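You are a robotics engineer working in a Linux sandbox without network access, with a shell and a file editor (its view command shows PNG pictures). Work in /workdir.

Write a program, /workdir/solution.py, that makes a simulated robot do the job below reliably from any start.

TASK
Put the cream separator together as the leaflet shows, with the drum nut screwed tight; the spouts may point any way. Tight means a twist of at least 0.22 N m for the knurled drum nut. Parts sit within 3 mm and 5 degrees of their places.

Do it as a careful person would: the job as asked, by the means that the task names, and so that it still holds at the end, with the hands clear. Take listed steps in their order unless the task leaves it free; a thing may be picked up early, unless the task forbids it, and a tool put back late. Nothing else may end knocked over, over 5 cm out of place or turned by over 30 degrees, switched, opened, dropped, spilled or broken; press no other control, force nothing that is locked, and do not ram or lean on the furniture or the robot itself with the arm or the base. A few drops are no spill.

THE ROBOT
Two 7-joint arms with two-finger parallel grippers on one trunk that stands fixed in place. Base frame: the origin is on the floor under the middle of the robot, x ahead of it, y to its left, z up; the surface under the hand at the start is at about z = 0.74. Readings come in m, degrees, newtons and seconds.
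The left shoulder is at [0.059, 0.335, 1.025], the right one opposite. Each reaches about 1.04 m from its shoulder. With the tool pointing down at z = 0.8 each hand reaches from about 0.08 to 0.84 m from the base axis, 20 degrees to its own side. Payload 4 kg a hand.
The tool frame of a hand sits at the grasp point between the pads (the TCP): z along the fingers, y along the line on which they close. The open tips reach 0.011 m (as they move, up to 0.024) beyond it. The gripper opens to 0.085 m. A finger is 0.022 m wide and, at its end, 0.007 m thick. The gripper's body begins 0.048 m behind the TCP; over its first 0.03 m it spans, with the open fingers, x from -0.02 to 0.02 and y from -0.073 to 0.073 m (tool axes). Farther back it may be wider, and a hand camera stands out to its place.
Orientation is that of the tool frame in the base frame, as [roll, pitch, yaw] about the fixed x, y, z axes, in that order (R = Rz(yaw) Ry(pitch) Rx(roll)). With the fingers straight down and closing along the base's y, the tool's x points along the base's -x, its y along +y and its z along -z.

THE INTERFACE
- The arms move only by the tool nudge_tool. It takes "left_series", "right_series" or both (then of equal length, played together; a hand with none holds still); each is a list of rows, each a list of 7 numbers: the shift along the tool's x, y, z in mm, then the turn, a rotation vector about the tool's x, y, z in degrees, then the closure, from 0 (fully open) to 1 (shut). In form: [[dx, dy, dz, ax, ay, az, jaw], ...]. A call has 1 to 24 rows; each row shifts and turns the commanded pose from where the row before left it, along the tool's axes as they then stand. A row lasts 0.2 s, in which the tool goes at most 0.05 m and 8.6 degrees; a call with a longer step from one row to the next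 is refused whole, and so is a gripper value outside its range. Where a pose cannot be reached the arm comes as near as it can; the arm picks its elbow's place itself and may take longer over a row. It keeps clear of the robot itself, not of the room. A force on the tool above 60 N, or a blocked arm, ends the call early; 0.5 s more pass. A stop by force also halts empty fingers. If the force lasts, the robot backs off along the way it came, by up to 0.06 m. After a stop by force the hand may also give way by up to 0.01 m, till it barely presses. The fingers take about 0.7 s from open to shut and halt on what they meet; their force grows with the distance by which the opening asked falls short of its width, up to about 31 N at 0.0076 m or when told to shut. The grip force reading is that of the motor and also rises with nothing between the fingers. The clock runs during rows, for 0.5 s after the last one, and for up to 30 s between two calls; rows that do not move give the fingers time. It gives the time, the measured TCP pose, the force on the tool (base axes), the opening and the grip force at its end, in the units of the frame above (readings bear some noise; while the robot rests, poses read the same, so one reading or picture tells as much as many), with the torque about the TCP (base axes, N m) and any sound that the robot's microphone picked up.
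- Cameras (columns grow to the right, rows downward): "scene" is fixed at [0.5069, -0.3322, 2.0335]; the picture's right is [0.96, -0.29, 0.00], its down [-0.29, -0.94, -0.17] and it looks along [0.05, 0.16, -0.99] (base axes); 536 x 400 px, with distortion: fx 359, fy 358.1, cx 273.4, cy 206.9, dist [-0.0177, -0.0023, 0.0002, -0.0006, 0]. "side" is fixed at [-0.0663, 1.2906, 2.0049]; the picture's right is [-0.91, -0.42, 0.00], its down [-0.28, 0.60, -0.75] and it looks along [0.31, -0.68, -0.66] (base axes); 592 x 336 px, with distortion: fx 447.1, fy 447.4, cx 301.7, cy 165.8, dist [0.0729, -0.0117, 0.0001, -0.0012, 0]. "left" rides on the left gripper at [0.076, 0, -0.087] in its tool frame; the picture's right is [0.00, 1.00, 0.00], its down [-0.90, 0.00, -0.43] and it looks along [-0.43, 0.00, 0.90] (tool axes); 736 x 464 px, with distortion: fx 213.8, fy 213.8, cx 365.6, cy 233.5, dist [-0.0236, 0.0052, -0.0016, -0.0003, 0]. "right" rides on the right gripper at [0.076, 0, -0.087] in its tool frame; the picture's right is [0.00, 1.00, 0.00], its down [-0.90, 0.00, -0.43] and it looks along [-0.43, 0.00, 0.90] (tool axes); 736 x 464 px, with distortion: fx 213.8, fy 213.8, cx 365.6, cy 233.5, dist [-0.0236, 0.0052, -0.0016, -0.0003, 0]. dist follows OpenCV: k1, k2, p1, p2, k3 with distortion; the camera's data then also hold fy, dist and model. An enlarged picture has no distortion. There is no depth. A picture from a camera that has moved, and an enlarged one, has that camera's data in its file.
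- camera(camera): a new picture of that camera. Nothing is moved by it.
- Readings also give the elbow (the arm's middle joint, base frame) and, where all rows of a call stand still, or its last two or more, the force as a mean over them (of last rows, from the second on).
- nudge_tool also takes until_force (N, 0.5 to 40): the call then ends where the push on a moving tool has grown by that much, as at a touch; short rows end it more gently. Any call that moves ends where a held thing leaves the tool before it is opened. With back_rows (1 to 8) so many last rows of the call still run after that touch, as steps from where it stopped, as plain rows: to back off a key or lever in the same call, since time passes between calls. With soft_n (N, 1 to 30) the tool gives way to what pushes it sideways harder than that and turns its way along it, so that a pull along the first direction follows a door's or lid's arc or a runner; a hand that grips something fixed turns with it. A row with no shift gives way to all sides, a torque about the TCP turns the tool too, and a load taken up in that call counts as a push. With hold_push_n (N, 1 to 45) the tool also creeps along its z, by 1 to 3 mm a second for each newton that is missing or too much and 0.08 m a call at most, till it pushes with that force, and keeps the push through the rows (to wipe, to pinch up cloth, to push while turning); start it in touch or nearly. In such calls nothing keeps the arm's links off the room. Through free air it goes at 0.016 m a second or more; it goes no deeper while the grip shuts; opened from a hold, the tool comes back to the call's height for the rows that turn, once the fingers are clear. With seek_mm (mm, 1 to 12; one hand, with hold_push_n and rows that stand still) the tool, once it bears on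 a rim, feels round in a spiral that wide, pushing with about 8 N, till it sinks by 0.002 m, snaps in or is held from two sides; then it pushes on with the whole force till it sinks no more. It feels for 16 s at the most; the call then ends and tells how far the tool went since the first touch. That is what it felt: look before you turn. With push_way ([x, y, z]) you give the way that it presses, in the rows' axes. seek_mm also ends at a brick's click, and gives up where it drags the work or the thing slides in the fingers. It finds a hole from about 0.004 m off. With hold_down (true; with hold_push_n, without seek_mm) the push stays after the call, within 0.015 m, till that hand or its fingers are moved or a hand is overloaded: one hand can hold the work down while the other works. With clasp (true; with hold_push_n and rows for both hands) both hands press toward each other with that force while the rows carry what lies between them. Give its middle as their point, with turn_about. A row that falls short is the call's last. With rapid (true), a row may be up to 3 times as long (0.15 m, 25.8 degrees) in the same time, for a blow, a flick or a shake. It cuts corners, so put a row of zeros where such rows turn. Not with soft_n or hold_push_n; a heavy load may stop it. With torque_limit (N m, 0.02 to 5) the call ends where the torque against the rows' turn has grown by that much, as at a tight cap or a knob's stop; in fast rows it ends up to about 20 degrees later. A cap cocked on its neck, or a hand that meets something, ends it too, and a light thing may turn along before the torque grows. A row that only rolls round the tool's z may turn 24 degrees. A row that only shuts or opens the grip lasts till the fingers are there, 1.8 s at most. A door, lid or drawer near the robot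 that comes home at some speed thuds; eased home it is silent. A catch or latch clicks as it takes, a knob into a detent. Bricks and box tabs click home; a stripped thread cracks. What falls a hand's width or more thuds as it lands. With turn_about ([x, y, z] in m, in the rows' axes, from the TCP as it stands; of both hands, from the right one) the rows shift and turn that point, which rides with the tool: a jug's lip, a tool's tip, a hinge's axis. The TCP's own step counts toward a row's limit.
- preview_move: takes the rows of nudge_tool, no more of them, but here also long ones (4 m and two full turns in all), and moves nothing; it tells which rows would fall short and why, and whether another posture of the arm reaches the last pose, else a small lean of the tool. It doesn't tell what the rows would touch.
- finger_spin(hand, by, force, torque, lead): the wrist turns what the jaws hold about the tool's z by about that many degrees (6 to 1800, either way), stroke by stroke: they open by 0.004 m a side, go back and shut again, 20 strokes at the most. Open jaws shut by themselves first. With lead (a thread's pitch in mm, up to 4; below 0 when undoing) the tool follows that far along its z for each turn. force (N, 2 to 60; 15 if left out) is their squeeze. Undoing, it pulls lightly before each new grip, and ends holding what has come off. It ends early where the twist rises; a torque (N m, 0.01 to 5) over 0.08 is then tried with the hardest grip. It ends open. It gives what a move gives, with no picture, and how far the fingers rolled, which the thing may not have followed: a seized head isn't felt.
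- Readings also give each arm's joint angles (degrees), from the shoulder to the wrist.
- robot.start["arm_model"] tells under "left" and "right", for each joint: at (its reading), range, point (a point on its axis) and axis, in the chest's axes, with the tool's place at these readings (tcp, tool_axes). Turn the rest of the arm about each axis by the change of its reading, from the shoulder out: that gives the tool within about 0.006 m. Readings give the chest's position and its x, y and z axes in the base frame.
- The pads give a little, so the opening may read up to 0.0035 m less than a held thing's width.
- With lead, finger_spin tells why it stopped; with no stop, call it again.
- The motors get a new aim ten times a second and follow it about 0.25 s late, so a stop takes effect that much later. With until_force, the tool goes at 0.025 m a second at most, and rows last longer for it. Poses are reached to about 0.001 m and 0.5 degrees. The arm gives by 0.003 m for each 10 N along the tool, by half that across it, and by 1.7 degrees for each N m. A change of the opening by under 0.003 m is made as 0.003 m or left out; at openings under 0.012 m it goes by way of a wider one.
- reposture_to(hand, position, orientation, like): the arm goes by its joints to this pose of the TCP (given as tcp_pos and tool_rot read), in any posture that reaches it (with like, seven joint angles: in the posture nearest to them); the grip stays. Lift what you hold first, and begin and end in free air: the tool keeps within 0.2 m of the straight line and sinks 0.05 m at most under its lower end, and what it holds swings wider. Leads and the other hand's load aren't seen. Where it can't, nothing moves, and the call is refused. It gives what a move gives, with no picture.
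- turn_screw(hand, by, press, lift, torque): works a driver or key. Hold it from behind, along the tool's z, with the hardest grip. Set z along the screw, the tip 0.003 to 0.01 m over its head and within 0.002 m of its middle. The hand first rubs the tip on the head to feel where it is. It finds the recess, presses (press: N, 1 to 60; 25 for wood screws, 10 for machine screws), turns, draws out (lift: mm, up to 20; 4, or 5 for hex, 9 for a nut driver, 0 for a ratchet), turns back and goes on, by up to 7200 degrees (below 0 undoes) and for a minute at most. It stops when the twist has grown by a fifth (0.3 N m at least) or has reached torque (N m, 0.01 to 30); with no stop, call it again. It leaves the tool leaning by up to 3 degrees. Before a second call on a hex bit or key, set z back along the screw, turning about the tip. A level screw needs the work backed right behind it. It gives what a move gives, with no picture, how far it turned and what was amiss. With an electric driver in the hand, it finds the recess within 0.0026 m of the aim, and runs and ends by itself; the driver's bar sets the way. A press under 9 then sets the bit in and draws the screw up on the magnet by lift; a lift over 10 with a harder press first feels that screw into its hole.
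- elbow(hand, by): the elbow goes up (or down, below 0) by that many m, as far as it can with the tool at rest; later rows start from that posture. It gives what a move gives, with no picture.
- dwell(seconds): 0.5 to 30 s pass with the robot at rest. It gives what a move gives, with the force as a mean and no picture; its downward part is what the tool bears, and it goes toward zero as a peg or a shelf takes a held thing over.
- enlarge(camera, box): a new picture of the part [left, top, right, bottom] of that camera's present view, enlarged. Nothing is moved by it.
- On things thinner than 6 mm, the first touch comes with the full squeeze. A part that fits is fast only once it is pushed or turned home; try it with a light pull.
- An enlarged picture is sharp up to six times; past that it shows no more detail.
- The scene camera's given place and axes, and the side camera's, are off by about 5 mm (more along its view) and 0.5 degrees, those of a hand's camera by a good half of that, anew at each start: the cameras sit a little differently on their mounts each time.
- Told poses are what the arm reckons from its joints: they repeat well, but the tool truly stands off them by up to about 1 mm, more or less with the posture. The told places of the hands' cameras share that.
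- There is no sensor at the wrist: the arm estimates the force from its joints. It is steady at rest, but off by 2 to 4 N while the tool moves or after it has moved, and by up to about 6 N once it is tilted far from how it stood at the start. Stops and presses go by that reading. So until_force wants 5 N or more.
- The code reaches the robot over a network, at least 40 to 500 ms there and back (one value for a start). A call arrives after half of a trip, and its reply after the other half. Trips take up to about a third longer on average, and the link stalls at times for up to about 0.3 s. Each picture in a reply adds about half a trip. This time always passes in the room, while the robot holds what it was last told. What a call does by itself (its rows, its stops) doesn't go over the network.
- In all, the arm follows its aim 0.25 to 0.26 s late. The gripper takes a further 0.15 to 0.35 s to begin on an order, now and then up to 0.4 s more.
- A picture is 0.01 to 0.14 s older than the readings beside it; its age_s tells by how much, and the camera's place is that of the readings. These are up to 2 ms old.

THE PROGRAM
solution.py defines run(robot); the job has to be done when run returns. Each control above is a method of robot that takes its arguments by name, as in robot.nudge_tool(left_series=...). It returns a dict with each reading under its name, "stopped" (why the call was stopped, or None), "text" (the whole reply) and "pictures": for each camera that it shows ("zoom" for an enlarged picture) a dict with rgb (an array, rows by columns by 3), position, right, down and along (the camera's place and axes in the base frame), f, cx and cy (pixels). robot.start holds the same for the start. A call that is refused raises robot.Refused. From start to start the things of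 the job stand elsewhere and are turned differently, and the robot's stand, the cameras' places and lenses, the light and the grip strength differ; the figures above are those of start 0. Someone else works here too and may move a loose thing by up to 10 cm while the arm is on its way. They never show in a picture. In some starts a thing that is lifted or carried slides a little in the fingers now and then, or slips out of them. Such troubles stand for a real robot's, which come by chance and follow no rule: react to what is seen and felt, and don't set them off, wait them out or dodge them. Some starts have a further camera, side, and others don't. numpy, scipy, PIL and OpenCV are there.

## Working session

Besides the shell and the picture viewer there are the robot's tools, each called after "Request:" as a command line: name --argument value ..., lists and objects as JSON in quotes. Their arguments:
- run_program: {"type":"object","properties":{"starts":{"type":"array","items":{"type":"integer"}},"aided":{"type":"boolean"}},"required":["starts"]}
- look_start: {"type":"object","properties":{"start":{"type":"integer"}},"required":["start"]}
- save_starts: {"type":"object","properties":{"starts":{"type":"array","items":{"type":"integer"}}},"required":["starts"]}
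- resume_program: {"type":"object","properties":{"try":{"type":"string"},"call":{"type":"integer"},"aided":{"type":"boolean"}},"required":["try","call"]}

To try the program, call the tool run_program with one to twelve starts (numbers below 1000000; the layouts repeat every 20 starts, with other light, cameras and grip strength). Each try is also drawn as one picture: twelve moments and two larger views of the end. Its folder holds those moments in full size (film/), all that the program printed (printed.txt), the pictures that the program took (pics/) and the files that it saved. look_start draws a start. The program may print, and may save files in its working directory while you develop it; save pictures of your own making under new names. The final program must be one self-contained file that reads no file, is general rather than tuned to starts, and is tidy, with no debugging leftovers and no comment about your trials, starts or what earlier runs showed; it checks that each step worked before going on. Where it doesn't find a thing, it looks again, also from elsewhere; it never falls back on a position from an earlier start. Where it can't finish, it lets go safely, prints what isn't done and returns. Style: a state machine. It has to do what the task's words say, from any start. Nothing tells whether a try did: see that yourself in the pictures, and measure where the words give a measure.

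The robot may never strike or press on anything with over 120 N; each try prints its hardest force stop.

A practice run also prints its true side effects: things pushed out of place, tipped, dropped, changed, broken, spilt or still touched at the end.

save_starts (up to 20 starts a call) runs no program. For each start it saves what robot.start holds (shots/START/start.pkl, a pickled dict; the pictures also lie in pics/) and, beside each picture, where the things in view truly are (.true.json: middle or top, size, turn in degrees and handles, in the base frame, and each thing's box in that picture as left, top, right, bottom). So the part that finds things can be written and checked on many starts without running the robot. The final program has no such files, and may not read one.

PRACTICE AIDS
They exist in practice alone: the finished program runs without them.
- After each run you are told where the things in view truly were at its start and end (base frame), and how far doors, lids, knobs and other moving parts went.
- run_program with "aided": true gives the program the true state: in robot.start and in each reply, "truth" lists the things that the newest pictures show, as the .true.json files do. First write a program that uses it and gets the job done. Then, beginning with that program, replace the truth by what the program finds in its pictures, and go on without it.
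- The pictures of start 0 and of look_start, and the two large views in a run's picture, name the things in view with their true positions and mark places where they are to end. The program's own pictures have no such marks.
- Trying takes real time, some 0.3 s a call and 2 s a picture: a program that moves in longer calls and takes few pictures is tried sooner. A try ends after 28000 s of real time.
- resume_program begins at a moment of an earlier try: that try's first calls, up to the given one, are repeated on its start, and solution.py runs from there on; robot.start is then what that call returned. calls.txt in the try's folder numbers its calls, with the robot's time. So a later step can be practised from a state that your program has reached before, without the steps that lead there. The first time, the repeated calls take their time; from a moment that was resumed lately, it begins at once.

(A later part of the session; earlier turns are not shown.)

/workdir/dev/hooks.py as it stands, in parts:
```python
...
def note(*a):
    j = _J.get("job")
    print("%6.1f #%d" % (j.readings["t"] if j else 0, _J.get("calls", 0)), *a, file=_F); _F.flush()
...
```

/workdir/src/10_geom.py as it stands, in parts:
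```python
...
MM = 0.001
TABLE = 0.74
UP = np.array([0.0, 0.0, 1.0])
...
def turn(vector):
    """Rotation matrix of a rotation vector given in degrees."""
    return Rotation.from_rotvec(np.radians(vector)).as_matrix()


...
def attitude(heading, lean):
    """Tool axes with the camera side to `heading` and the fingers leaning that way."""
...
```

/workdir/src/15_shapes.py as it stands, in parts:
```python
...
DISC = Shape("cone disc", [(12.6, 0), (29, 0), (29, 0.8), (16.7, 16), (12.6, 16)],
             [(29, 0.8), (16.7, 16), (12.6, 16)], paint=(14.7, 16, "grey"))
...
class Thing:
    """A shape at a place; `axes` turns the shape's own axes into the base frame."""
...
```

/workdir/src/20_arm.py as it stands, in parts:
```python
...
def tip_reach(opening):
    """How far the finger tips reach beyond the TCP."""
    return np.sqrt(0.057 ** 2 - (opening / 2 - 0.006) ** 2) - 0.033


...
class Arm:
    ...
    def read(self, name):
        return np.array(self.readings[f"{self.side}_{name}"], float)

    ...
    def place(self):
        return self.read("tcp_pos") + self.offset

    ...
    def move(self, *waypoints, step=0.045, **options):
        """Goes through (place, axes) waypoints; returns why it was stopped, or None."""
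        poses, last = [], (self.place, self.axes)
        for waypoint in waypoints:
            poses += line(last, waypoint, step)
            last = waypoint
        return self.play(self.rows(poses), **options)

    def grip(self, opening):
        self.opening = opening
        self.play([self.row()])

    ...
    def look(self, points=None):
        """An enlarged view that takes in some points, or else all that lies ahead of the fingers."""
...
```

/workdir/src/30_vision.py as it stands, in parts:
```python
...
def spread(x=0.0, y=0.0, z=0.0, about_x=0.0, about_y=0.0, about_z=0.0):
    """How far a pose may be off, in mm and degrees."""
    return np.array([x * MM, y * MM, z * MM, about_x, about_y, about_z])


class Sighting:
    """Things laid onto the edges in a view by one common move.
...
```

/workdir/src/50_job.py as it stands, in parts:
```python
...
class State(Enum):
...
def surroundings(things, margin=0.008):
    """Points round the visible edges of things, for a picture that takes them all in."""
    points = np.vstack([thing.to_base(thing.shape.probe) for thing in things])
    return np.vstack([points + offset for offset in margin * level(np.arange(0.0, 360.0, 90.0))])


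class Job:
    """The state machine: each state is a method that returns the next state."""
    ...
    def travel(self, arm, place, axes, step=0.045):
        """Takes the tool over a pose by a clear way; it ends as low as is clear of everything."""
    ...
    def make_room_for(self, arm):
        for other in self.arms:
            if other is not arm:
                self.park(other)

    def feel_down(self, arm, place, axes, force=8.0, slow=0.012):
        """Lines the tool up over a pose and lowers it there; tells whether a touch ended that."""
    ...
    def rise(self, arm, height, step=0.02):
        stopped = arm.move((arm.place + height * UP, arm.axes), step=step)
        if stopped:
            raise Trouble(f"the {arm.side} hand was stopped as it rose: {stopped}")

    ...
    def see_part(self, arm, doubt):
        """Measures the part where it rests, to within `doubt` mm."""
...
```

```bash
cd /workdir && sed -n 290,560p src/50_job.py; cat dev/hooks.py dev/build.py dev/v.sh dev/ed.py dev/x_pinch.py
```

```text
                place, axes = self.seated_pose(arm, self.move.put)
        self.travel(arm, place, axes, step=0.03)
        return State.FIT

    def lay(self):
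        """Lays the part down on its spot."""
        arm = self.move.arm
        place, axes = holding(self.move.spot, arm.load)
        self.feel_down(arm, place - MM * UP, axes)
        arm.load = None
        arm.grip(self.move.grip.opening)
        self.loose.append(self.move.spot)
        self.rise(arm, 0.035)
        return State.CHOOSE

    def see_load(self, arm, view, doubt):
        """Measures the load in the fingers; tells whether it is there."""
        pads = arm.place + (tip_reach(arm.width) - 0.008) * arm.axes[:, 2]
        tries = []
        for wider in (1, 2, 4):
            tries.append(Sighting(view, [arm.held], self.stack, wider * doubt * spread(2, 1 / wider, 2, 2, 3, 2),
                                  pads, arm.axes))
            if tries[-1].support > 0.75:
                break
        seen = max(tries, key=merit)
        if seen.support < 0.55 or not self.move.grip.fits(arm.width):
            return False
        arm.load = seen.thing.seen_from(arm.place, arm.axes)
        return True

    def measure(self, arm, doubt):
        """Measures the load in the fingers and the separator under it, in one picture."""
        rim = self.rim()
        top = ring(rim.shape.circles[0, 0] + 0.005, rim.shape.height, 24)[0]
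        if arm.load.shape is TAP:
            top = ring(0.03, 0.02, 12)[0]
        view = arm.look(np.vstack([surroundings([arm.held], 0.005), rim.to_base(top)]))
        if not self.see_load(arm, view, doubt):
            raise Trouble(f"the {arm.load.shape.name} is not seen in the fingers")
        stack = Sighting(view, self.stack, [arm.held], doubt * spread(2.5, 2.5, 0.5))
        if stack.shown > 25:
            if stack.support < 0.5:
                self.lost_at, self.stack_lost = rim.middle, True
                raise Trouble("the separator is not where it was")
            self.shift_stack(stack.thing.place - self.stack[0].place)

    def gap(self, arm):
        """How far the load is over its seat."""
        return arm.held.place[2] - self.seat()[2]

    def fit(self):
        """Lines the part up, lowers it onto its seat by touch, and lets it go."""
        arm, grip, shape = self.move.arm, self.move.grip, self.part.shape
        self.measure(arm, 1.5)
        place, axes = self.seated_pose(arm, arm.axes)
        entry = place + (grip.entry + 0.004) * UP
        entry[2] = min(entry[2], arm.place[2] - 0.003)
        if self.feel_down(arm, entry, axes, slow=0.0):
            raise Trouble(f"the {shape.name} met something over its seat")
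        self.measure(arm, 0.7)
        place, axes = self.seated_pose(arm, arm.axes)
        rise = burden(arm, self.terrain(), place[None], axes[None], (grip.width + 4 * MM, grip.loose), 0)[1][0]
        rise = min(rise, grip.drop)
        self.lower(arm, place + (rise if grip.drop else -0.005) * UP, axes, rise)
        if shape is NUT:
            self.screw(arm)
        elif self.gap(arm) > rise + 1.5 * MM:
            self.work_in(arm, rise)
        self.part = Thing(shape, self.seat(), arm.held.axes)
        arm.load = None
        arm.grip(grip.loose)
        return State.CHECK

    def lower(self, arm, place, axes, rise):
        """Lowers the load; friction on its way down the spindle is pushed through."""
        for force in (8.0, 11.0, 14.0):
            self.feel_down(arm, place, axes, force, 0.0 if self.move.grip.drop else 0.016)
            if not rise + 0.014 < self.gap(arm) < self.move.grip.entry - 0.006:
                return

    def work_in(self, arm, rise):
        """Turns a part that rests too high to and fro under a light push, till it sinks."""
        self.measure(arm, 0.7)
        if self.gap(arm) < rise + 1.5 * MM:
            return
        if self.gap(arm) > rise + 0.011:
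            raise Trouble(f"the {self.part.shape.name} does not go onto its seat")
        start, steps = arm.place[2], max(self.move.grip.sweep // 7, 1)
        push = min(self.gap(arm) - rise, 0.005)
        arm.move((arm.place - 0.005 * UP, arm.axes), step=0.002)
        for angle in [7.5] * steps + [-7.5] * 2 * steps + [7.5] * steps:
            if start - arm.place[2] > 0.75 * push:
                break
            rotation, centre = turn(angle * UP), self.seat()
            end = centre + rotation @ (arm.place - centre), rotation @ arm.axes
            arm.play(arm.rows(line((arm.place, arm.axes), end, angle=2.6)))
        arm.move((arm.place + 0.004 * UP, arm.axes), step=0.002)
        self.feel_down(arm, arm.place - (self.gap(arm) + 0.008) * UP, arm.axes, 10.0, 0.02)
        self.measure(arm, 0.7)
        if self.gap(arm) > rise + 2 * MM:
            raise Trouble(f"the {self.part.shape.name} sticks {self.gap(arm) / MM:.0f} mm over its seat")

    def screw(self, arm):
        """Runs the nut down stroke by stroke, and tightens it."""
        grip, load, nut = GRIPS[NUT], arm.load, arm.held
        upright, nut.axes = self.seated_pose(arm, arm.axes)[1], np.eye(3)
        arm.load, seat = None, self.seat()[2]

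        def poses(angles, heights):
            axes = turn(angles[:, None] * UP) @ upright
            feet = self.seat() + np.maximum(heights - seat, 0)[..., None] * UP
            return feet - axes @ load.place, axes

        def turn_to(end, pitch=0.0, push=0.0, **options):
            start = wrap(tool_heading(arm.axes) - tool_heading(upright))
            angles = np.linspace(start, end, int(abs(end - start) / 7.8) + 2)[1:]
            heights = nut.place[2] - push + pitch * (angles - start) / 360
            stopped = arm.play(arm.rows(zip(*poses(angles, heights))), **options)
            nut.place[2] += pitch * (wrap(tool_heading(arm.axes) - tool_heading(upright)) - start) / 360
            nut.place[2] = max(nut.place[2], seat)
            return stopped

        angles = np.arange(-90.0, 91.0, 5.0)
        barred = angles[np.isinf(burden(arm, self.terrain(), *poses(angles, np.array(seat)),
                                        (grip.loose,) * 2, 0.02, 0.002)[0])]
        last = min(barred[barred < 0].max(initial=-95) + 10, -30)
        first = last + max((barred[barred > 0].min(initial=95) - 10 - last) // 30 * 30, 60)
        stopped = turn_to(last, PITCH, MM, torque_limit=0.3)
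        for _ in range(int(3600 / (first - last))):
            arm.grip(grip.loose)
            seen = Sighting(arm.look(surroundings([nut], 0.012)), [nut], self.stack, spread(1, 1, 1.5))
            if seen.support < 0.5 or apart(seen.thing, self.stack[ORDER.index(DRUM_BASE)]) > 0.003:
                raise Trouble("the drum nut is not on the spindle")
            stalled = seen.thing.place[2] - nut.place[2] > 0.25 * MM or nut.place[2] <= seat
            nut.place = seen.thing.place
            note("nut", (nut.place - self.seat()) / MM, stopped, stalled)
            turn_to(first)
            idle = arm.read("torque")[2]
            arm.grip(grip.closed)
            if (stopped or stalled) and nut.place[2] < seat + 1.2 * MM:
                twists = []
                for angle in first - np.arange(2.0, 44.0, 2.0):
                    turn_to(angle)
                    twists.append(arm.read("torque")[2] - idle)
                    if sum(twist > TIGHT for twist in twists) >= 2:
                        note("twists", np.array(twists))
                        arm.load = load
                        return
            stopped = turn_to(last, PITCH, MM * (nut.place[2] > seat + 0.01), torque_limit=0.3)
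        raise Trouble("the drum nut does not come tight")

    def check(self):
        """Lifts the hand clear and looks whether the part sits as it should."""
        arm, part = self.move.arm, self.part
        self.rise(arm, 0.035)
        view = arm.look(surroundings([part], 0.04))
        below = Sighting(view, self.stack, [part], spread(1.5, 1.5, 0.5))
        if below.support > 0.5 and below.count > 25:
            self.shift_stack(below.thing.place - self.stack[0].place)
        part.place = self.seat()
        seen = Sighting(view, [part], self.stack, spread(1.5, 1.5, 3, 2, 2), part.middle)
        error = seen.thing.middle - part.middle
        note(f"check {part.shape.name}: {error / MM} tilt {seen.thing.tilt:.1f} support {seen.support:.2f}")
        if seen.support < 0.5:
            self.lost_at = part.middle
            raise Trouble(f"the {part.shape.name} is not seen on its seat")
        part.place[:2] = seen.thing.to_base(part.shape.height * UP)[:2]
        part.axes = swing(part.axes[:, 2], UP) @ part.axes
        self.stack.append(part)
        self.troubles = []
        return State.CHOOSE

    def look_at(self, target, side):
        """A wide view of a place, by the free hand that gets it best from about that side."""
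        best = (np.inf,)
        for arm, lean in product([arm for arm in self.arms if not arm.load], (0, 15, 30, 45)):
            axes = attitude(HEADINGS, lean)
            places = target - np.clip(1.2 - target[2], 0.2, 0.33) * axes[..., 2] - axes @ CAMERA_PLACE
            cost = burden(arm, self.terrain(), places, axes, (arm.opening,) * 2, 0.02, 0.12)[0] / 4
            cost += lean / 30 + abs(wrap(HEADINGS - side)) / 90 + (arm is not self.move.arm if self.move else 0) / 2
            best = min(best, (cost.min(), arm, places[cost.argmin()], axes[cost.argmin()]), key=lambda b: b[0])
        if np.isinf(best[0]):
            return None
        self.make_room_for(best[1])
        self.travel(*best[1:])
        return best[1].look()

    def review(self, view):
        """Brings what is known up to date with a wide view."""
        plan = Plan(view)
        for thing in list(self.loose):
            seen = Sighting(view, [thing], self.near(thing), spread(3, 3, 1))
            whole = len(thing.shape.edges(thing.to_own(plan.eye))[0])
            if seen.shown > 0.55 * whole and seen.support < 0.5:
                self.forget(thing)
        rim = self.rim()
        if self.stack_lost and plan.eye[2] > self.stack_top() + 0.06:
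            for place in Plan(view, rim.place[2]).round_things(rim.shape, 0.0, 3):
                moved = [Thing(t.shape, t.place + place - rim.place, t.axes) for t in self.stack]
                seen = Sighting(view, moved, [], spread(3, 3, 1))
                if self.stack_lost and seen.support > 0.68 and seen.count > 60:
                    self.shift_stack(seen.thing.place - self.stack[0].place)
                    self.stack_lost = False
        for shape in self.missing():
            if shape is TAP:
                sightings = sight_taps(view, self.stack)
            else:
                rises = [PEG_SHELF, PEG_SHELF / 2, 0.0] if shape in (DISC, PARTING_CONE) else [0.0]
                sightings = sight_round_things(plan, shape, rises, self.stack)
            for group in sort_out(sightings):
                thing = group[0].thing
                if shape in self.missing() and all(
                        shape is TAP or other.shape in (TAP, PEG, LEAFLET)
                        or apart(thing, other) > 0.6 * (shape.radius + other.shape.radius)
                        for other in self.things()):
                    self.enter(group)

    def search(self):
        """Looks for what is missing: round the place where it was lost, then all over the table."""
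        lookouts = [np.array([x, y, TABLE]) for x in (0.36, 0.55, 0.74) for y in (-0.48, -0.22, 0.04, 0.3)]
        lookouts.sort(key=lambda lookout: np.linalg.norm(lookout - self.lost_at))
        for number, target in enumerate([self.lost_at] * 3 + lookouts):
            view = self.look_at(target, (0, 70, -70)[(number + len(self.troubles) // 2) % 3])
            if view:
                self.review(view)
            if not (self.missing() or self.stack_lost):
                break
        if self.stack_lost or not self.stack:
            raise Trouble("the separator is not to be found")
        if ORDER[len(self.stack)] in self.missing():
            raise Trouble(f"the {ORDER[len(self.stack)].name} is not to be found")
        return State.CARRY if any(arm.load for arm in self.arms) else State.CHOOSE

    def recover(self):
        """Gets the hand clear after a trouble, and decides where the job is taken up again."""
        note("TROUBLE", self.troubles[-1])
        if len(self.troubles) >= 3:
            return State.END
        if self.move:
            arm = self.move.arm
            if arm.load and not self.see_load(arm, arm.look(surroundings([arm.held], 0.02)), 1.5):
                self.lost_at, arm.load = np.array([*arm.held.place[:2], TABLE]), None
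            if not arm.load:
                arm.grip(max(arm.opening, self.move.grip.loose))
            self.rise(arm, 0.03, step=0.01)
        if self.stack_lost or self.missing():
            return State.SEARCH
        return State.CARRY if any(arm.load for arm in self.arms) else State.CHOOSE

    def finish(self):
        for arm in self.arms:
            self.park(arm)
        return State.END


def run(robot):
    Job(robot).run()


# ======== development hooks ========
import pickle, time, traceback, base64, copy
np.set_printoptions(precision=2, suppress=True, linewidth=200)
_F = open("out.txt", "w"); _J = {}; _LOG = []; _N = [0]
def note(*a):
    j = _J.get("job")
    print("%6.1f #%d" % (j.readings["t"] if j else 0, _J.get("calls", 0)), *a, file=_F); _F.flush()
_print = print
class _Spy:
    def __init__(s, r): s.r = r; s.start = r.start; s.Refused = r.Refused
    def __getattr__(s, n):
        f = getattr(s.r, n)
        def g(**k):
            try: out = f(**k)
            except s.r.Refused as e:
                note("   REFUSED", n, e); raise
            _J["calls"] = _J.get("calls", 0) + 1
            if n not in ("enlarge", "camera", "dwell"):
                h = k.get("hand") or ("left" if "left_series" in k else "right")
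                rows = k.get(h + "_series", [])
                snd = [l for l in out["text"].split("\n") if "sound" in l.lower() or "heard" in l.lower()]
                print("%6.1f #%d     . %s %s n=%d %s p=%s f=%s tq=%s w=%.1f j=%s %s %s" % (out["t"], _J["calls"], n, h[0], len(rows), {a: b for a, b in k.items() if "series" not in a and a not in ("hand", "position", "orientation")} or "",
                      np.array(out[h + "_tcp_pos"]) * 1000, np.array(out[h + "_wrist_force"]), np.array(out[h + "_torque"]), out[h + "_grip_width"] * 1000,
                      np.round(out[h + "_joint angles"]).astype(int), out["stopped"] or "", snd or ""), file=_F)
                if n in ("finger_spin",): print(out["text"][-500:], file=_F)
            return out
        return g
def _pack(t): return (t.shape.name, t.place.copy(), t.axes.copy())
_SH = {s.name: s for s in [*ORDER, STAND, PEG, LEAFLET]}
_SH["rack"] = PEG
def _unpack(p): return Thing(_SH[p[0]], p[1], p[2])
_look = Arm.look
def _look2(self, points=None):
    v = _look(self, points); _N[0] += 1; v.number = _J["calls"]; _J["view"] = v; v.drawn = None
    _LOG.append(dict(call=v.number, side=self.side, told=(v.told_place, v.told_axes, v.focal, v.centre), mount=self.mount.copy(), tool=(self.place, self.axes, self.width), seen=[]))
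    v.log = _LOG[-1]
    return v
Arm.look = _look2
_init = Sighting.__init__
def _init2(self, view, things, others, doubt, pivot=None, frame=np.eye(3)):
    _init(self, view, things, others, doubt, pivot, frame)
    if _J.get("state") in ("SURVEY", "SEARCH") or _J.get("quiet"): return
    view.log["seen"].append(dict(state=_J.get("state"), before=[_pack(t) for t in things], after=[_pack(t) for t in self.things], others=[_pack(t) for t in others], support=self.support, doubt=doubt, pivot=pivot, frame=frame))
    note("   see", things[-1].shape.name, len(things), "sup %.2f n %d" % (self.support, self.count), self.total * [1e3, 1e3, 1e3, 1, 1, 1])
Sighting.__init__ = _init2
def _snap(j):
    return dict(stack=[_pack(t) for t in j.stack], loose=[_pack(t) for t in j.loose], fixed=[_pack(t) for t in j.fixed], walls=j.walls, calls=_J.get("calls", 0),
                arms=[(a.mount, a.wood, a.opening, a.load and _pack(a.load)) for a in j.arms], part=j.part and _pack(j.part), part_index=j.loose.index(j.part) if j.part in j.loose else None,
                move=j.move and (j.arms.index(j.move.arm), _pack(j.move.load), j.move.put, j.move.spot and _pack(j.move.spot), j.move.grip.__dict__),
                start={k: j.robot.start[k] for k in ("arm_model", "chest position")}, lens=[{k: a.lens[k] for k in ("f", "cx", "cy")} for a in j.arms])
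_SNAPS = []
def _wrap(name):
    f = getattr(Job, name.lower())
    def g(self):
        _J["state"] = name; _SNAPS.append((name, _snap(self)))
        extra = ""
        if name == "TAKE":
            m = self.move; m.take = holding(self.part, m.load)[1]
            extra = "%s at %s %s cost %.2f lean %.0f take %.0f put %.0f" % (self.part.shape.name, self.part.place * 1000, m.arm.side, m.cost, np.degrees(np.arcsin(m.take[2, 0])), wrap(tool_heading(m.take)), wrap(tool_heading(m.put))) + (" spot %s" % (m.spot.place * 1000) if m.spot else "")
        note("==", name, len(self.stack), extra)
        if name == "RECOVER": _J.setdefault("troubles", []).append("#%d %s" % (_J["calls"], self.troubles[-1][:90]))
        if STOP and STOP(self, name): return State.END
        t = time.process_time(); out = f(self)
        if name in ("SURVEY", "SEARCH"):
            note("missing", [s.name for s in self.missing()], "mounts", [a.mount * [1e3, 1e3, 1e3, 1, 1, 1] for a in self.arms], "walls", self.walls, "cpu %.1f" % (time.process_time() - t))
            note("; ".join("%s %s" % (t.shape.name, np.round(t.place * 1000).astype(int)) for t in self.things() if t.shape is not PEG))
        return out
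    setattr(Job, name.lower(), g)
STOP = None; RESUME = None
#EXTRA
for _s in State:
    if _s is not State.END: _wrap(_s.name)
def run(robot):
    state = State.SURVEY
    if RESUME:
        name, d = pickle.loads(base64.b64decode(RESUME)); state = State[name]; _J["calls"] = d["calls"]
        start = dict(robot.start); start.update(d["start"])
        if "left_tcp_pos" not in start: start.update(robot.dwell(seconds=0.5)); _J["calls"] += 1
        start["pictures"] = {h: dict(l, rgb=np.zeros((464, 736, 3), np.uint8)) for h, l in zip(HANDS, d["lens"])}
        spy = _Spy(robot); spy.start = start; j = Job(spy)
        j.stack, j.loose, j.fixed = ([_unpack(p) for p in d[k]] for k in ("stack", "loose", "fixed")); j.walls = d["walls"]
        for a, (m, w, o, l) in zip(j.arms, d["arms"]): a.mount, a.wood, a.opening, a.load = m, w, o, l and _unpack(l)
        j.part = j.loose[d["part_index"]] if d["part_index"] is not None else d["part"] and _unpack(d["part"])
        if d["move"] and len(d["move"]) > 4:
            m = d["move"]; g = Grip(1, 1, 1, 1, 1, 1); g.__dict__.update(m[4])
            j.move = Move(0, j.arms[m[0]], g if m[3] else GRIPS[_SH[m[1][0]]], _unpack(m[1]), m[2], m[3] and _unpack(m[3]))
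        pegs = [t for t in j.fixed if t.shape is PEG]; j.fixed = [t for t in j.fixed if t not in pegs] + drying_board(pegs)
    else:
        j = Job(_Spy(robot))
    _J["job"] = j
    try: j.run(state)
    except Exception: note(traceback.format_exc()); _print("CRASH")
    pickle.dump(dict(views=_LOG, snaps=_SNAPS), open("log.pkl", "wb"))
    _print("stack", len(j.stack), _J.get("troubles", ""))
"""build.py [final] [resume=RUNDIR:CALL] [stop=EXPR] [extra=FILE]"""
import sys,glob,pickle,base64
src=''.join(open(f).read() for f in sorted(glob.glob('/workdir/src/[0-8]*.py')))
opt=dict(a.split('=',1) if '=' in a else (a,1) for a in sys.argv[1:])
if 'final' not in opt:
    h=open('/workdir/dev/hooks.py').read(); ex=''
    if 'stop' in opt: ex+='STOP = lambda j, name: %s\n'%opt['stop']
    if 'resume' in opt:
        d,c=opt['resume'].split(':'); S=pickle.load(open(d+'/log.pkl','rb'))['snaps']
        sn=[s for s in S if s[1]['calls']==int(c)][0]; print('resume in',sn[0],len(sn[1]['stack']))
        ex+='RESUME = %r\n'%base64.b64encode(pickle.dumps(sn))
    if 'extra' in opt: ex+=open(opt['extra']).read()
    src+=h.replace('#EXTRA',ex)
compile(src,'solution.py','exec'); open('/workdir/solution.py','w').write(src); print(len(src.split('\n')),'lines')
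#!/bin/bash
# v.sh RUN [from [to]] : compact log
awk -v a="${2:-0}" -v b="${3:-99999}" '{n=$2; sub("#","",n); if ($2 !~ /^#/ || (n+0>=a && n+0<=b)) print}' /workdir/runs/$1/out.txt | sed "s/nudge_tool //; s/stopped in row \([0-9]*\) (.*hand): the force on the tool changed.*/TOUCH\1/; s/{'until_force': \([0-9]*\).0}/U\1/; s/  */ /g; s/\[ /[/g; s/ \]/]/g; s/ tq=\[[^]]*\]//" | cut -c1-260
s=path=None
def edit(p):
    global s,path
    if path: save()
    path='/workdir/'+p; s=open(path).read()
def sub(a,b,new):
    global s
    i=s.index(a); j=s.index(b,i) if b else len(s); s=s[:i]+new+s[j:]
def rep(a,b):
    global s
    assert a in s,a
    s=s.replace(a,b)
def save(): open(path,'w').write(s)
def _x(self):
    disc=min((t for t in self.loose if t.shape is DISC),key=lambda t:t.place[2]); disc.place[2]=TABLE
    arm=self.arms[0]; self.part=disc; self.make_room_for(arm)
    arm.opening=0.066; axes=attitude(-30,0)
    top=lambda w: disc.place+(tip_reach(w))*UP
    self.travel(arm,top(0.066)+0.03*UP,axes); self.see_part(arm,4); self.see_part(arm,2)
    for gap,force,close in ((0.062,6,0.0),(0.062,6,0.055),(0.062,10,0.0)):
        arm.grip(0.066)
        self.feel_down(arm,top(0.066)+0.004*UP,axes,slow=0.0); self.see_part(arm,2)
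        arm.grip(gap)
        self.feel_down(arm,top(gap)-0.006*UP,axes,force)
        arm.grip(close); note("force",arm.read("grasp_force")); arm.look(surroundings([disc]))
        self.rise(arm,0.012,step=0.002); note("force",arm.read("grasp_force"))
        held=Thing(DISC,arm.place-tip_reach(0.058)*UP); v=arm.look(surroundings([disc])); Sighting(v,[held],[],spread(2,2,5,3,3))
        if arm.width>0.05:
            self.rise(arm,0.03,step=0.02); self.rise(arm,-0.03,step=0.02); v=arm.look(surroundings([disc])); Sighting(v,[held],[],spread(2,2,5,3,3))
            self.rise(arm,-0.009,step=0.003)
        arm.grip(0.066); self.rise(arm,0.02); self.see_part(arm,3)
    return State.END
Job.choose=_x
```

```bash
cd /workdir && ls runs | tail -20 && for r in runs/023_*; do grep -B4 "left the tool" $r/out.txt | grep -v "==\|see" | cut -c1-200 | sed "s/nudge_tool //; s/  */ /g; s/tq=\[[^]]*\]//; s/j=\[[^]]*\]//" | head -8; done; dev/v.sh 024_start67 | head -70 | cut -c1-150
```

```text
020_start55
020_start56
020_start57
020_start58
020_start59
021_start10
022_start10
023_start60
023_start61
023_start62
023_start63
023_start64
023_start65
023_start66
023_start67
023_start68
023_start69
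023_start70
023_start71
024_start67
 131.4 #64 . r n=1 p=[512.4 77.1 787.2] f=[ 0.3 -1. -0.8]  w=43.1  
 133.3 #65 . r n=1 p=[512.5 77.1 787. ] f=[ 0.2 -1. -1.3]  w=23.5  
 134.6 #66 . r n=4 p=[512.7 76.8 798.9] f=[-1.2 0. -3.9]  w=23.5  
 136.9 #67 . r n=20 p=[547.8 10.9 902.9] f=[-0.9 1. -1.8]  w=0.0  stopped in row 9 (right hand): the held thing left the tool; t
 136.9 #67 TROUBLE the right arm was stopped on its way: stopped in row 9 (right hand): the held thing left the tool; the commanded pose is now the measured one
 455.5 #220 . r n=1 p=[335.6 -90.4 767.6] f=[0.9 2. 0.8]  w=33.5  
 457.7 #221 . r n=4 p=[335.5 -90.3 779.4] f=[1.4 2.2 0.7]  w=33.5  
 460.8 #222 . r n=17 p=[ 500.6 -117.6 944.8] f=[-0.2 0.7 2.3]  w=23.2  stopped in row 12 (right hand): the held thing left the t
 460.8 #222 TROUBLE the right arm was stopped on its way: stopped in row 12 (right hand): the held thing left the tool; the commanded pose is now the measured one
 407.3 #217 . r n=1 p=[ 426.1 -204.1 779.5] f=[-0.8 1.3 0. ]  w=74.8  
 408.7 #218 . r n=4 p=[ 426. -204.4 791.9] f=[-0.5 1.3 -1.5]  w=74.8  
 411.3 #219 . r n=22 p=[ 504.3 -199. 832.9] f=[0.8 2.1 8.2]  w=0.0  stopped in row 8 (right hand): the held thing left the tool; 
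 411.3 #219 TROUBLE the right arm was stopped on its way: stopped in row 8 (right hand): the held thing left the tool; the commanded pose is now the measured one
 90.8 #30 . r n=1 p=[419.8 -20. 810.7] f=[ 1.8 0.1 -0.1]  w=39.9  
 92.2 #31 . r n=1 p=[419.8 -20. 810.6] f=[1.8 0.3 0.1]  w=15.9  
 93.6 #32 . r n=4 p=[420.2 -20.2 822.2] f=[ 0.7 0.6 -2.3]  w=15.9  
 95.5 #33 . r n=15 p=[468. -60.7 900.6] f=[ 0.7 0.9 -0.7]  w=0.0  stopped in row 7 (right hand): the held thing left the tool; t
 95.5 #33 TROUBLE the right arm was stopped on its way: stopped in row 7 (right hand): the held thing left the tool; the commanded pose is now the measured one
--
 234.3 #117 . l n=1 p=[532.8 201.7 776.7] f=[0.5 1.2 0.4]  w=57.6  
 235.7 #118 . l n=4 p=[533. 201.7 788.9] f=[ 0.1 1.6 -1.4]  w=57.6  
 246.1 #124 == CHOOSE 6 
 248.8 #125 . l n=10 p=[428.9 -35.4 786.7] f=[0.6 0.8 -0.2] w=66.9 j=[48 46 6 90 -6 46 -10] 
 248.8 #126 see cone disc 1 sup 0.92 n 112 [0.19 0.45 -0.56 0. 0. 0.]
 248.8 #127 see cone disc 1 sup 0.88 n 107 [0.05 -0. -0.56 0. 0. 0.]
 250.1 #128 . l n=1 p=[428.6 -35.4 787.2] f=[0.6 0.8 -0.3] w=66.9 j=[48 45 6 90 -6 45 -10] 
 252.0 #129 . l n=4 U8 p=[429.5 -36.1 760.8] f=[0.7 1.1 -0.4] w=66.9 j=[48 48 5 91 -6 41 -10] 
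 252.0 #130 see cone disc 1 sup 0.90 n 104 [-0. 0.16 -0.56 0. 0. 0.]
 253.4 #131 . l n=1 p=[429.6 -36.1 761.] f=[0.7 1.1 -0.6] w=62.1 j=[48 48 5 91 -6 41 -10] 
 255.2 #132 . l n=6 {'until_force': 6} p=[428.7 -35.8 758.8] f=[-0.1 0.5 0.6] w=62.1 j=[48 48 5 91 -6 41 -9] TOUCH6
 257.2 #133 . l n=1 p=[431.4 -37.3 768.4] f=[-0.2 3.2 15.8] w=44.7 j=[48 47 5 91 -6 42 -10] 
 257.2 #133 force 25.2
 259.4 #135 . l n=7 p=[431.6 -37.2 776.5] f=[2.3 0.4 7.9] w=34.5 j=[48 46 5 91 -6 42 -10] 
 259.4 #135 force 30.7
 259.4 #136 see cone disc 1 sup 0.93 n 87 [-1.24 0.23 -17.82 0.03 0.1 0.]
 262.5 #137 . l n=1 p=[433.2 -37.9 780.2] f=[0.9 -0.7 0.4] w=66.3 j=[48 46 5 91 -6 43 -10] 
 263.4 #138 . l n=2 p=[429.1 -36. 790.9] f=[0.5 -0.1 -1.7] w=66.3 j=[48 45 6 90 -6 45 -10] 
 263.4 #139 see cone disc 1 sup 0.91 n 111 [2. -1.69 -0.24 0. 0. 0.]
 264.5 #140 . l n=1 p=[429. -35.9 790.5] f=[0.5 -0.2 -1.7] w=66.3 j=[48 45 6 90 -6 45 -10] 
 266.5 #141 . l n=4 U8 p=[430.7 -37.4 761.2] f=[0.8 0.6 -0.1] w=66.3 j=[48 48 5 90 -6 42 -10] 
 266.5 #142 see cone disc 1 sup 0.91 n 105 [-0.03 -0. -0.6 0. 0. 0.]
 267.9 #143 . l n=1 p=[430.7 -37.3 761.2] f=[0.8 0.4 -0.4] w=62.4 j=[48 48 5 90 -6 42 -10] 
 269.7 #144 . l n=6 {'until_force': 6} p=[431.2 -37.2 758.5] f=[0.7 -0.4 1.] w=62.4 j=[48 48 5 90 -6 42 -10] TOUCH6
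 271.6 #145 . l n=1 p=[431.5 -37.5 760.3] f=[1.6 -1. 2.9] w=55.2 j=[48 48 5 90 -6 42 -10] 
 271.6 #145 force 0.5
 273.7 #147 . l n=7 p=[431.2 -37.2 770.2] f=[0.6 0.3 -1.5] w=55.2 j=[48 47 5 90 -6 43 -10] 
 273.7 #147 force 0.0
 273.7 #148 see cone disc 1 sup 0.87 n 101 [-0.13 0.2 -11.09 0.1 0.2 0.]
 274.9 #149 . l n=2 p=[431.3 -37.3 800.8] f=[0.3 -0.3 -1.] w=55.2 j=[48 44 5 89 -5 47 -10] 
 275.9 #150 . l n=2 p=[431.5 -37.5 769.7] f=[-0.1 0. 0.] w=55.2 j=[48 47 5 90 -5 43 -10] 
 275.9 #151 see cone disc 1 sup 0.87 n 99 [-0.23 0.22 -11.12 0.01 0.31 0.]
 277.5 #152 . l n=4 p=[430.9 -37.3 760.9] f=[1.2 -0.1 0.8] w=55.2 j=[47 48 5 90 -6 42 -10] 
 278.7 #153 . l n=1 p=[430.9 -37.3 761.1] f=[1.5 -0.1 0.7] w=66.0 j=[47 48 5 90 -6 42 -10] 
 279.6 #154 . l n=2 p=[430.7 -36.7 781.1] f=[1.3 -0.5 -0.5] w=66.0 j=[48 46 5 90 -5 44 -10] 
 279.6 #155 see cone disc 1 sup 0.93 n 113 [0.02 0.13 -0.31 0. 0. 0.]
 280.7 #156 . l n=1 p=[430.9 -36.9 781.2] f=[1.3 -0.5 -0.5] w=66.0 j=[48 46 5 90 -5 44 -10] 
 282.4 #157 . l n=3 U8 p=[431. -37.1 761.1] f=[1.9 -0.2 -0.6] w=66.0 j=[47 48 5 91 -6 42 -10] 
 282.4 #158 see cone disc 1 sup 0.89 n 102 [0.23 0.06 -0.46 0. 0. 0.]
 283.9 #159 . l n=1 p=[431. -37.1 761.2] f=[1.8 -0.3 -0.6] w=62.1 j=[47 48 5 91 -6 42 -10] 
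 285.9 #160 . l n=6 U p=[431. -37.2 758.6] f=[1.6 0.4 1.] w=62.4 j=[47 48 5 91 -5 41 -10] TOUCH6
 287.7 #161 . l n=1 p=[432.7 -38.6 767.8] f=[-0.7 1.9 16.1] w=45.9 j=[47 47 5 90 -5 42 -10] 
 287.7 #161 force 28.0
 289.9 #163 . l n=7 p=[432.9 -39. 776.8] f=[0.4 0.2 8.3] w=34.5 j=[48 47 5 90 -5 43 -11] 
 289.9 #163 force 29.8
 289.9 #164 see cone disc 1 sup 0.94 n 89 [-1.06 0.41 -18.05 0.1 0.17 0.]
 292.9 #165 . l n=1 p=[434.1 -39.4 780.6] f=[1. -0.1 -0.9] w=66.0 j=[48 46 5 89 -5 44 -11] 
 293.9 #166 . l n=2 p=[431.2 -37.1 790.] f=[0.5 0.2 -1.4] w=66.0 j=[48 45 5 90 -5 45 -11] 
 293.9 #167 see cone disc 1 sup 0.89 n 109 [0.83 -2.3 -0.42 0. 0. 0.]
```

```bash
cd /workdir && cat > dev/x_pinch.py <<'E'
def _x(self):
    disc=min((t for t in self.loose if t.shape is DISC),key=lambda t:t.place[2]); disc.place[2]=TABLE
    arm=self.arms[0]; self.part=disc; self.make_room_for(arm)
    arm.opening=0.066; axes=attitude(-30,0)
    top=lambda w: disc.place+(tip_reach(w))*UP
    self.travel(arm,top(0.066)+0.03*UP,axes); self.see_part(arm,4); self.see_part(arm,2)
    for pre,close in ((3,0.056),(6,0.056),(6,0.0),(12,0.054),(12,0.0),(18,0.0)):
        note("-----",pre,close)
        arm.grip(0.062)
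        self.feel_down(arm,top(0.062)+0.004*UP,axes,slow=0.0); self.see_part(arm,2)
        arm.move((top(0.062)+0.002*UP,axes))
        arm.move((arm.place-(0.002+pre*MM)*UP,axes),step=0.003)
        arm.grip(close); note("force",arm.read("grasp_force"))
        self.rise(arm,0.012,step=0.002); note("force",arm.read("grasp_force"))
        held=Thing(DISC,arm.place-tip_reach(0.058)*UP); v=arm.look(surroundings([disc])); Sighting(v,[held],[],spread(2,2,5,3,3))
        if arm.width>0.0565:
            self.rise(arm,0.03,step=0.02); self.rise(arm,-0.03,step=0.02); v=arm.look(surroundings([disc])); Sighting(v,[held],[],spread(2,2,5,3,3))
            self.rise(arm,-0.009,step=0.003)
        arm.grip(0.066); self.rise(arm,0.02); self.see_part(arm,4)
    return State.END
Job.choose=_x
E
python3 dev/build.py resume=runs/023_start67:124 extra=dev/x_pinch.py
```

```text
resume in CHOOSE 6
1760 lines
```

Request:
resume_program --try "023_start67" --call 124

```text
start 67: the program ran to its end; ended at 330 s after 69 calls; force stops 0; side effects: none; picture: runs/025_start67/film.png
truly, at the start (base frame, m): separator motor base middle [0.503, -0.212, 0.796], turned 175.0 degrees; drum base middle [0.419, -0.02, 0.787], turned -99.0 degrees; brass distributor middle [0.321, -0.163, 0.768], turned -146.0 degrees; cone disc middle [0.465, 0.303, 0.771], turned -101.0 degrees; cone disc middle [0.448, 0.216, 0.771], turned -101.0 degrees; cone disc middle [0.431, 0.13, 0.771], turned -101.0 degrees; cone disc middle [0.551, 0.286, 0.771], turned -101.0 degrees; cone disc middle [0.534, 0.2, 0.771], turned -101.0 degrees; cone disc middle [0.518, 0.113, 0.771], turned -101.0 degrees; cone disc middle [0.637, 0.27, 0.771], turned -101.0 degrees; cone disc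 middle [0.621, 0.183, 0.771], turned -101.0 degrees; blue parting cone middle [0.604, 0.097, 0.776], turned -101.0 degrees; drum hood middle [0.322, -0.29, 0.774], turned -78.0 degrees; white skim spout middle [0.354, -0.505, 0.756], turned 37.0 degrees; yellow cream spout middle [0.575, -0.418, 0.756], turned 94.0 degrees; float chamber middle [0.556, -0.602, 0.774], turned -88.0 degrees
truly, at the end (base frame, m): separator motor base middle [0.503, -0.212, 0.796], turned 175.0 degrees; drum base middle [0.503, -0.212, 0.876], turned -96.0 degrees; brass distributor middle [0.503, -0.211, 0.869], turned -146.0 degrees; cone disc middle [0.465, 0.303, 0.771], turned -101.0 degrees; cone disc middle [0.448, 0.216, 0.771], turned -101.0 degrees; cone disc middle [0.504, -0.211, 0.856], turned -99.0 degrees; cone disc middle [0.551, 0.286, 0.771], turned -101.0 degrees; cone disc middle [0.421, -0.06, 0.749], turned -165.0 degrees; cone disc middle [0.504, -0.21, 0.852], turned -105.0 degrees; cone disc middle [0.637, 0.27, 0.771], turned -101.0 degrees; cone disc middle [0.504, -0.212, 0.86], turned -110.0 degrees; blue parting cone middle [0.604, 0.097, 0.776], turned -101.0 degrees; drum hood middle [0.322, -0.29, 0.774], turned -78.0 degrees; white skim spout middle [0.354, -0.505, 0.756], turned 37.0 degrees; yellow cream spout middle [0.575, -0.418, 0.756], turned 94.0 degrees; float chamber middle [0.556, -0.602, 0.774], turned -88.0 degrees
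stack 6
```

```bash
cd /workdir && dev/v.sh 025_start67 | sed 's/ j=\[[^]]*\]//' | grep -v "n=[234] .*w=6[26]" | cut -c1-110
```

```text
 246.1 #124 == CHOOSE 6 
 248.8 #125 . l n=10 p=[428.7 -36.3 786.8] f=[0.8 0.7 -0.2] w=66.9 
 248.8 #126 see cone disc 1 sup 0.93 n 113 [0.45 0.56 -0.6 0. 0. 0.]
 248.8 #127 see cone disc 1 sup 0.90 n 110 [-0.01 -0.05 -0.46 0. 0. 0.]
 248.8 #127 ----- 3 0.056
 250.4 #128 . l n=1 p=[427.9 -36.2 786.8] f=[1. 0.5 -1.] w=62.1 
 252.3 #129 . l n=4 U8 p=[430.5 -35.6 762.5] f=[0.4 1.6 -0.5] w=61.5 
 252.3 #130 see cone disc 1 sup 0.89 n 102 [-0.21 0.13 -0.46 0. 0. 0.]
 253.3 #131 . l n=1 p=[428.9 -36. 760.] f=[1.2 1.6 -0.5] w=62.1 
 255.5 #133 . l n=1 p=[429.7 -38.7 760.8] f=[-0.2 0. 7.1] w=55.2 
 255.5 #133 force 7.2
 257.5 #134 . l n=7 p=[429. -35.7 767.1] f=[-0.9 0.6 -1.5] w=56.4 
 257.5 #134 force 0.1
 257.5 #135 see cone disc 1 sup 0.92 n 104 [-1.09 0.37 -8.5 0.19 0.2 0.]
 258.9 #136 . l n=1 p=[429.2 -35.8 767.2] f=[-0.9 0.5 -1.7] w=66.3 
 259.9 #138 see cone disc 1 sup 0.92 n 112 [-1.15 0.17 -0.57 0. 0. 0.]
 259.9 #138 ----- 6 0.056
 261.3 #139 . l n=1 p=[428.7 -35.5 787.2] f=[0.3 0. -1.6] w=62.4 
 263.2 #141 see cone disc 1 sup 0.90 n 103 [0.14 -0.07 -0.66 0. 0. 0.]
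 264.2 #142 . l n=1 p=[428.3 -35.3 760.5] f=[0.6 -0.2 -0.4] w=62.4 
 267.7 #144 . l n=1 p=[428.8 -36.8 761.7] f=[-0.5 0.9 1.] w=53.7 stopped in row 1 (left hand): the held thing 
 267.7 #144 force 2.8
 269.7 #145 . l n=7 p=[428.8 -36.4 772.1] f=[0.5 -0.8 -0.9] w=56.4 
 269.7 #145 force 0.1
 269.7 #146 see cone disc 1 sup 0.78 n 91 [-0.01 -0.29 -12.01 -0.41 -1.32 0.]
 271.1 #147 . l n=1 p=[428.8 -36.3 771.8] f=[0.1 -0.7 -0.9] w=66.3 
 272.1 #149 see cone disc 1 sup 0.96 n 117 [-0.32 -0.5 -0.58 0. 0. 0.]
 272.1 #149 ----- 6 0.0
 273.3 #150 . l n=1 p=[428.9 -36.5 791.9] f=[0.6 0.6 -1.1] w=62.4 
 275.4 #152 see cone disc 1 sup 0.89 n 103 [-0.12 0.01 -0.4 0. 0. 0.]
 276.3 #153 . l n=1 p=[428.1 -36.8 761.1] f=[-0.2 0. 0.3] w=62.4 
 278.2 #154 . l n=3 p=[428.1 -37.6 759.4] f=[-1.6 1.4 12.4] w=58.8 
 279.8 #155 . l n=1 p=[429. -37.8 761.5] f=[-0.6 1.8 14.7] w=53.7 
 279.8 #155 force 27.2
 281.9 #156 . l n=7 p=[429.4 -38.5 774.1] f=[0.3 1.4 14.] w=38.1 
 281.9 #156 force 26.0
 281.9 #157 see cone disc 1 sup 0.93 n 95 [-2.11 0.45 -15.64 0.21 0.28 0.]
 285.3 #158 . l n=1 p=[432. -39.7 781.4] f=[0.6 0.3 -1.] w=65.7 
 286.3 #159 . l n=2 p=[427.5 -36.7 784.] f=[0.6 -0.2 -1.3] w=65.7 
 286.3 #160 see cone disc 1 sup 0.95 n 116 [-2.57 -8.51 -0.37 0. 0. 0.]
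 286.3 #160 ----- 12 0.054
 287.8 #161 . l n=1 p=[428.1 -36.6 784.4] f=[0.6 0. -1.5] w=61.5 
 290.0 #162 . l n=6 U8 p=[424.3 -44.5 761.9] f=[0. 0.1 0.5] w=61.5 
 290.0 #163 see cone disc 1 sup 0.92 n 106 [-0.24 0.18 -0.63 0. 0. 0.]
 291.0 #164 . l n=1 p=[425. -43.7 759.5] f=[-0.6 0.6 -0.8] w=61.5 
 293.8 #165 . l n=5 p=[425.6 -44.3 758.6] f=[-4.6 5. 21.4] w=61.5 
 295.0 #166 . l n=1 p=[427. -45.3 760.3] f=[-1.7 5. 22.5] w=55.2 
 295.0 #166 force 17.9
 297.4 #167 . l n=7 p=[426.1 -45. 761.8] f=[1.9 0.1 4.9] w=53.1 
 297.4 #167 force 5.6
 297.4 #168 see cone disc 1 sup 0.94 n 94 [0.04 -0.27 -2.71 -0.03 0.26 0.]
 299.7 #169 . l n=1 p=[425.7 -44.7 762.9] f=[1. 0. -1.6] w=66.0 
 300.7 #171 see cone disc 1 sup 0.92 n 112 [0.95 -0.68 -0.53 0. 0. 0.]
 300.7 #171 ----- 12 0.0
 302.2 #172 . l n=1 p=[425.2 -43.9 778.5] f=[0.7 0.8 -1.8] w=62.1 
 303.7 #174 see cone disc 1 sup 0.89 n 103 [0.24 0.09 -0.46 0. 0. 0.]
 304.7 #175 . l n=1 p=[425.5 -44.9 760.8] f=[1.1 0. -1.] w=62.1 
 307.0 #176 . l n=5 p=[425. -46.6 758.8] f=[-5.1 4.7 22.3] w=60.9 
 308.6 #177 . l n=1 p=[427.2 -47.2 760.3] f=[-2. 3.4 24.] w=54.9 
 308.6 #177 force 28.8
 311.1 #178 . l n=7 p=[427.1 -47.3 768.5] f=[-0.2 -0.3 14.6] w=45.3 
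 311.1 #178 force 28.6
 311.1 #179 see cone disc 1 sup 0.95 n 95 [-0.81 0.01 -9.94 -0.01 0.25 0.]
 314.1 #180 . l n=1 p=[428.4 -48.1 773.5] f=[0.4 -0.2 -1.3] w=66.3 
 315.0 #182 see cone disc 1 sup 0.91 n 106 [-6.38 -14.13 -0.61 0. 0. 0.]
 315.0 #182 ----- 18 0.0
 316.2 #183 . l n=1 p=[425.1 -45.1 778.8] f=[0.4 -0.4 -1.3] w=62.7 
 318.6 #184 . l n=7 U8 p=[419.6 -59.2 762.1] f=[0.8 -0.4 -0.1] w=62.4 
 318.6 #185 see cone disc 1 sup 0.88 n 101 [-0.04 0.16 -0.56 0. 0. 0.]
 319.6 #186 . l n=1 p=[419.7 -59.2 761.4] f=[0.9 -0.2 -0.1] w=62.4 
 322.8 #187 . l n=7 p=[419.3 -60.5 757.5] f=[-5.1 5.3 28.2] w=64.5 
 324.5 #188 . l n=1 p=[420.7 -59.6 760.3] f=[-4.6 7.4 35.5] w=54.9 
 324.5 #188 force 30.1
 326.5 #189 . l n=7 p=[421.1 -59.9 760.8] f=[1.5 1.4 13.4] w=54.0 
 326.5 #189 force 27.7
 326.5 #190 see cone disc 1 sup 0.90 n 89 [-1.22 -0.12 -2.12 0.05 0.13 0.]
 329.0 #191 . l n=1 p=[422. -60.4 766.1] f=[1.8 0.9 -1.3] w=66.0 
 330.0 #193 see cone disc 1 sup 0.90 n 110 [1.69 -1.78 -0.4 0. 0. 0.]
```

```bash
cd /workdir && cat > dev/x_pinch.py <<'E'
def _x(self):
    disc=min((t for t in self.loose if t.shape is DISC),key=lambda t:t.place[2]); disc.place[2]=TABLE
    arm=self.arms[0]; self.part=disc; self.make_room_for(arm)
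    base=attitude(-30,0); out=base[:,1]
    self.travel(arm,disc.place+0.06*UP,base); self.see_part(arm,4); self.see_part(arm,2)
    for roll,depth in ((0,5),(0,8),(15,8),(28,10)):
        note("-----",roll,depth)
        axes=base@turn([-roll,0,0]); w=0.021
        assert axes[:,2]@out>=-1e-9
        def pose(d):
            tip=disc.place+0.015*UP+d*MM*axes[:,2]
            return tip+(0.0035+w/2)*axes[:,1]-tip_reach(w)*axes[:,2],axes
        arm.opening=w
        arm.move(pose(-25)); arm.move(pose(-5)); self.see_part(arm,2); arm.move(pose(-4))
        arm.move(pose(depth),step=0.002,until_force=6)
        arm.look(surroundings([disc],0.02))
        arm.grip(0); note("force",arm.read("grasp_force")); arm.look(surroundings([disc],0.02))
        self.rise(arm,0.02,step=0.003); note("force",arm.read("grasp_force"))
        held=Thing(DISC,disc.place+0.02*UP); v=arm.look(surroundings([disc,held],0.02)); Sighting(v,[held],[],spread(4,4,8,12,12))
        self.rise(arm,-0.018,step=0.003)
        arm.grip(w); arm.move((arm.place-0.04*axes[:,2],axes),step=0.005); self.see_part(arm,5)
    return State.END
Job.choose=_x
E
python3 dev/build.py resume=runs/023_start67:124 extra=dev/x_pinch.py; cat dev/show2.py
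```

```text
resume in CHOOSE 6
1762 lines
"""show2.py RUN:call[r] ... : pictures of several runs, scaled"""
exec(open('/workdir/dev/show.py').read())
ims=[]; sc=float(os.environ.get('SC',0.75)); cols=int(os.environ.get('COLS',3))
for a in sys.argv[1:]:
    run,c=a.split(':'); run=glob.glob('/workdir/runs/'+run.replace('_','_start'))[0]; raw=c.endswith('r'); L,v=get(run,int(c.rstrip('r'))); im=paint(v,[])
    if not raw:
        for k,s in enumerate(L['seen']): paint(v,[unpack(p) for p in s['after']],[unpack(p) for p in s['others']],im,[(0,255,0),(0,0,255),(255,0,255),(0,255,255)][k%4])
    im=cv2.resize(im,(int(736*sc),int(464*sc)),interpolation=cv2.INTER_AREA); cv2.putText(im,a,(5,20),0,0.6,(0,0,255),2); ims.append(im)
while len(ims)>cols and len(ims)%cols: ims.append(ims[0]*0)
cv2.imwrite('/workdir/dev/o.png',np.vstack([np.hstack(ims[i:i+cols]) for i in range(0,len(ims),cols)]))
```

Request:
resume_program --try "023_start67" --call 124

```text
start 67: the program ran to its end; ended at 308 s after 59 calls; force stops 0; side effects: none; picture: runs/026_start67/film.png
truly, at the start (base frame, m): separator motor base middle [0.503, -0.212, 0.796], turned 175.0 degrees; drum base middle [0.419, -0.02, 0.787], turned -99.0 degrees; brass distributor middle [0.321, -0.163, 0.768], turned -146.0 degrees; cone disc middle [0.465, 0.303, 0.771], turned -101.0 degrees; cone disc middle [0.448, 0.216, 0.771], turned -101.0 degrees; cone disc middle [0.431, 0.13, 0.771], turned -101.0 degrees; cone disc middle [0.551, 0.286, 0.771], turned -101.0 degrees; cone disc middle [0.534, 0.2, 0.771], turned -101.0 degrees; cone disc middle [0.518, 0.113, 0.771], turned -101.0 degrees; cone disc middle [0.637, 0.27, 0.771], turned -101.0 degrees; cone disc middle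 [0.621, 0.183, 0.771], turned -101.0 degrees; blue parting cone middle [0.604, 0.097, 0.776], turned -101.0 degrees; drum hood middle [0.322, -0.29, 0.774], turned -78.0 degrees; white skim spout middle [0.354, -0.505, 0.756], turned 37.0 degrees; yellow cream spout middle [0.575, -0.418, 0.756], turned 94.0 degrees; float chamber middle [0.556, -0.602, 0.774], turned -88.0 degrees
truly, at the end (base frame, m): separator motor base middle [0.503, -0.212, 0.796], turned 175.0 degrees; drum base middle [0.503, -0.212, 0.876], turned -96.0 degrees; brass distributor middle [0.503, -0.211, 0.869], turned -146.0 degrees; cone disc middle [0.465, 0.303, 0.771], turned -101.0 degrees; cone disc middle [0.448, 0.216, 0.771], turned -101.0 degrees; cone disc middle [0.504, -0.211, 0.856], turned -99.0 degrees; cone disc middle [0.551, 0.286, 0.771], turned -101.0 degrees; cone disc middle [0.425, -0.035, 0.749], turned -151.0 degrees; cone disc middle [0.504, -0.21, 0.852], turned -105.0 degrees; cone disc middle [0.637, 0.27, 0.771], turned -101.0 degrees; cone disc middle [0.504, -0.212, 0.86], turned -110.0 degrees; blue parting cone middle [0.604, 0.097, 0.776], turned -101.0 degrees; drum hood middle [0.322, -0.29, 0.774], turned -78.0 degrees; white skim spout middle [0.354, -0.505, 0.756], turned 37.0 degrees; yellow cream spout middle [0.575, -0.418, 0.756], turned 94.0 degrees; float chamber middle [0.556, -0.602, 0.774], turned -88.0 degrees
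stack 6
```

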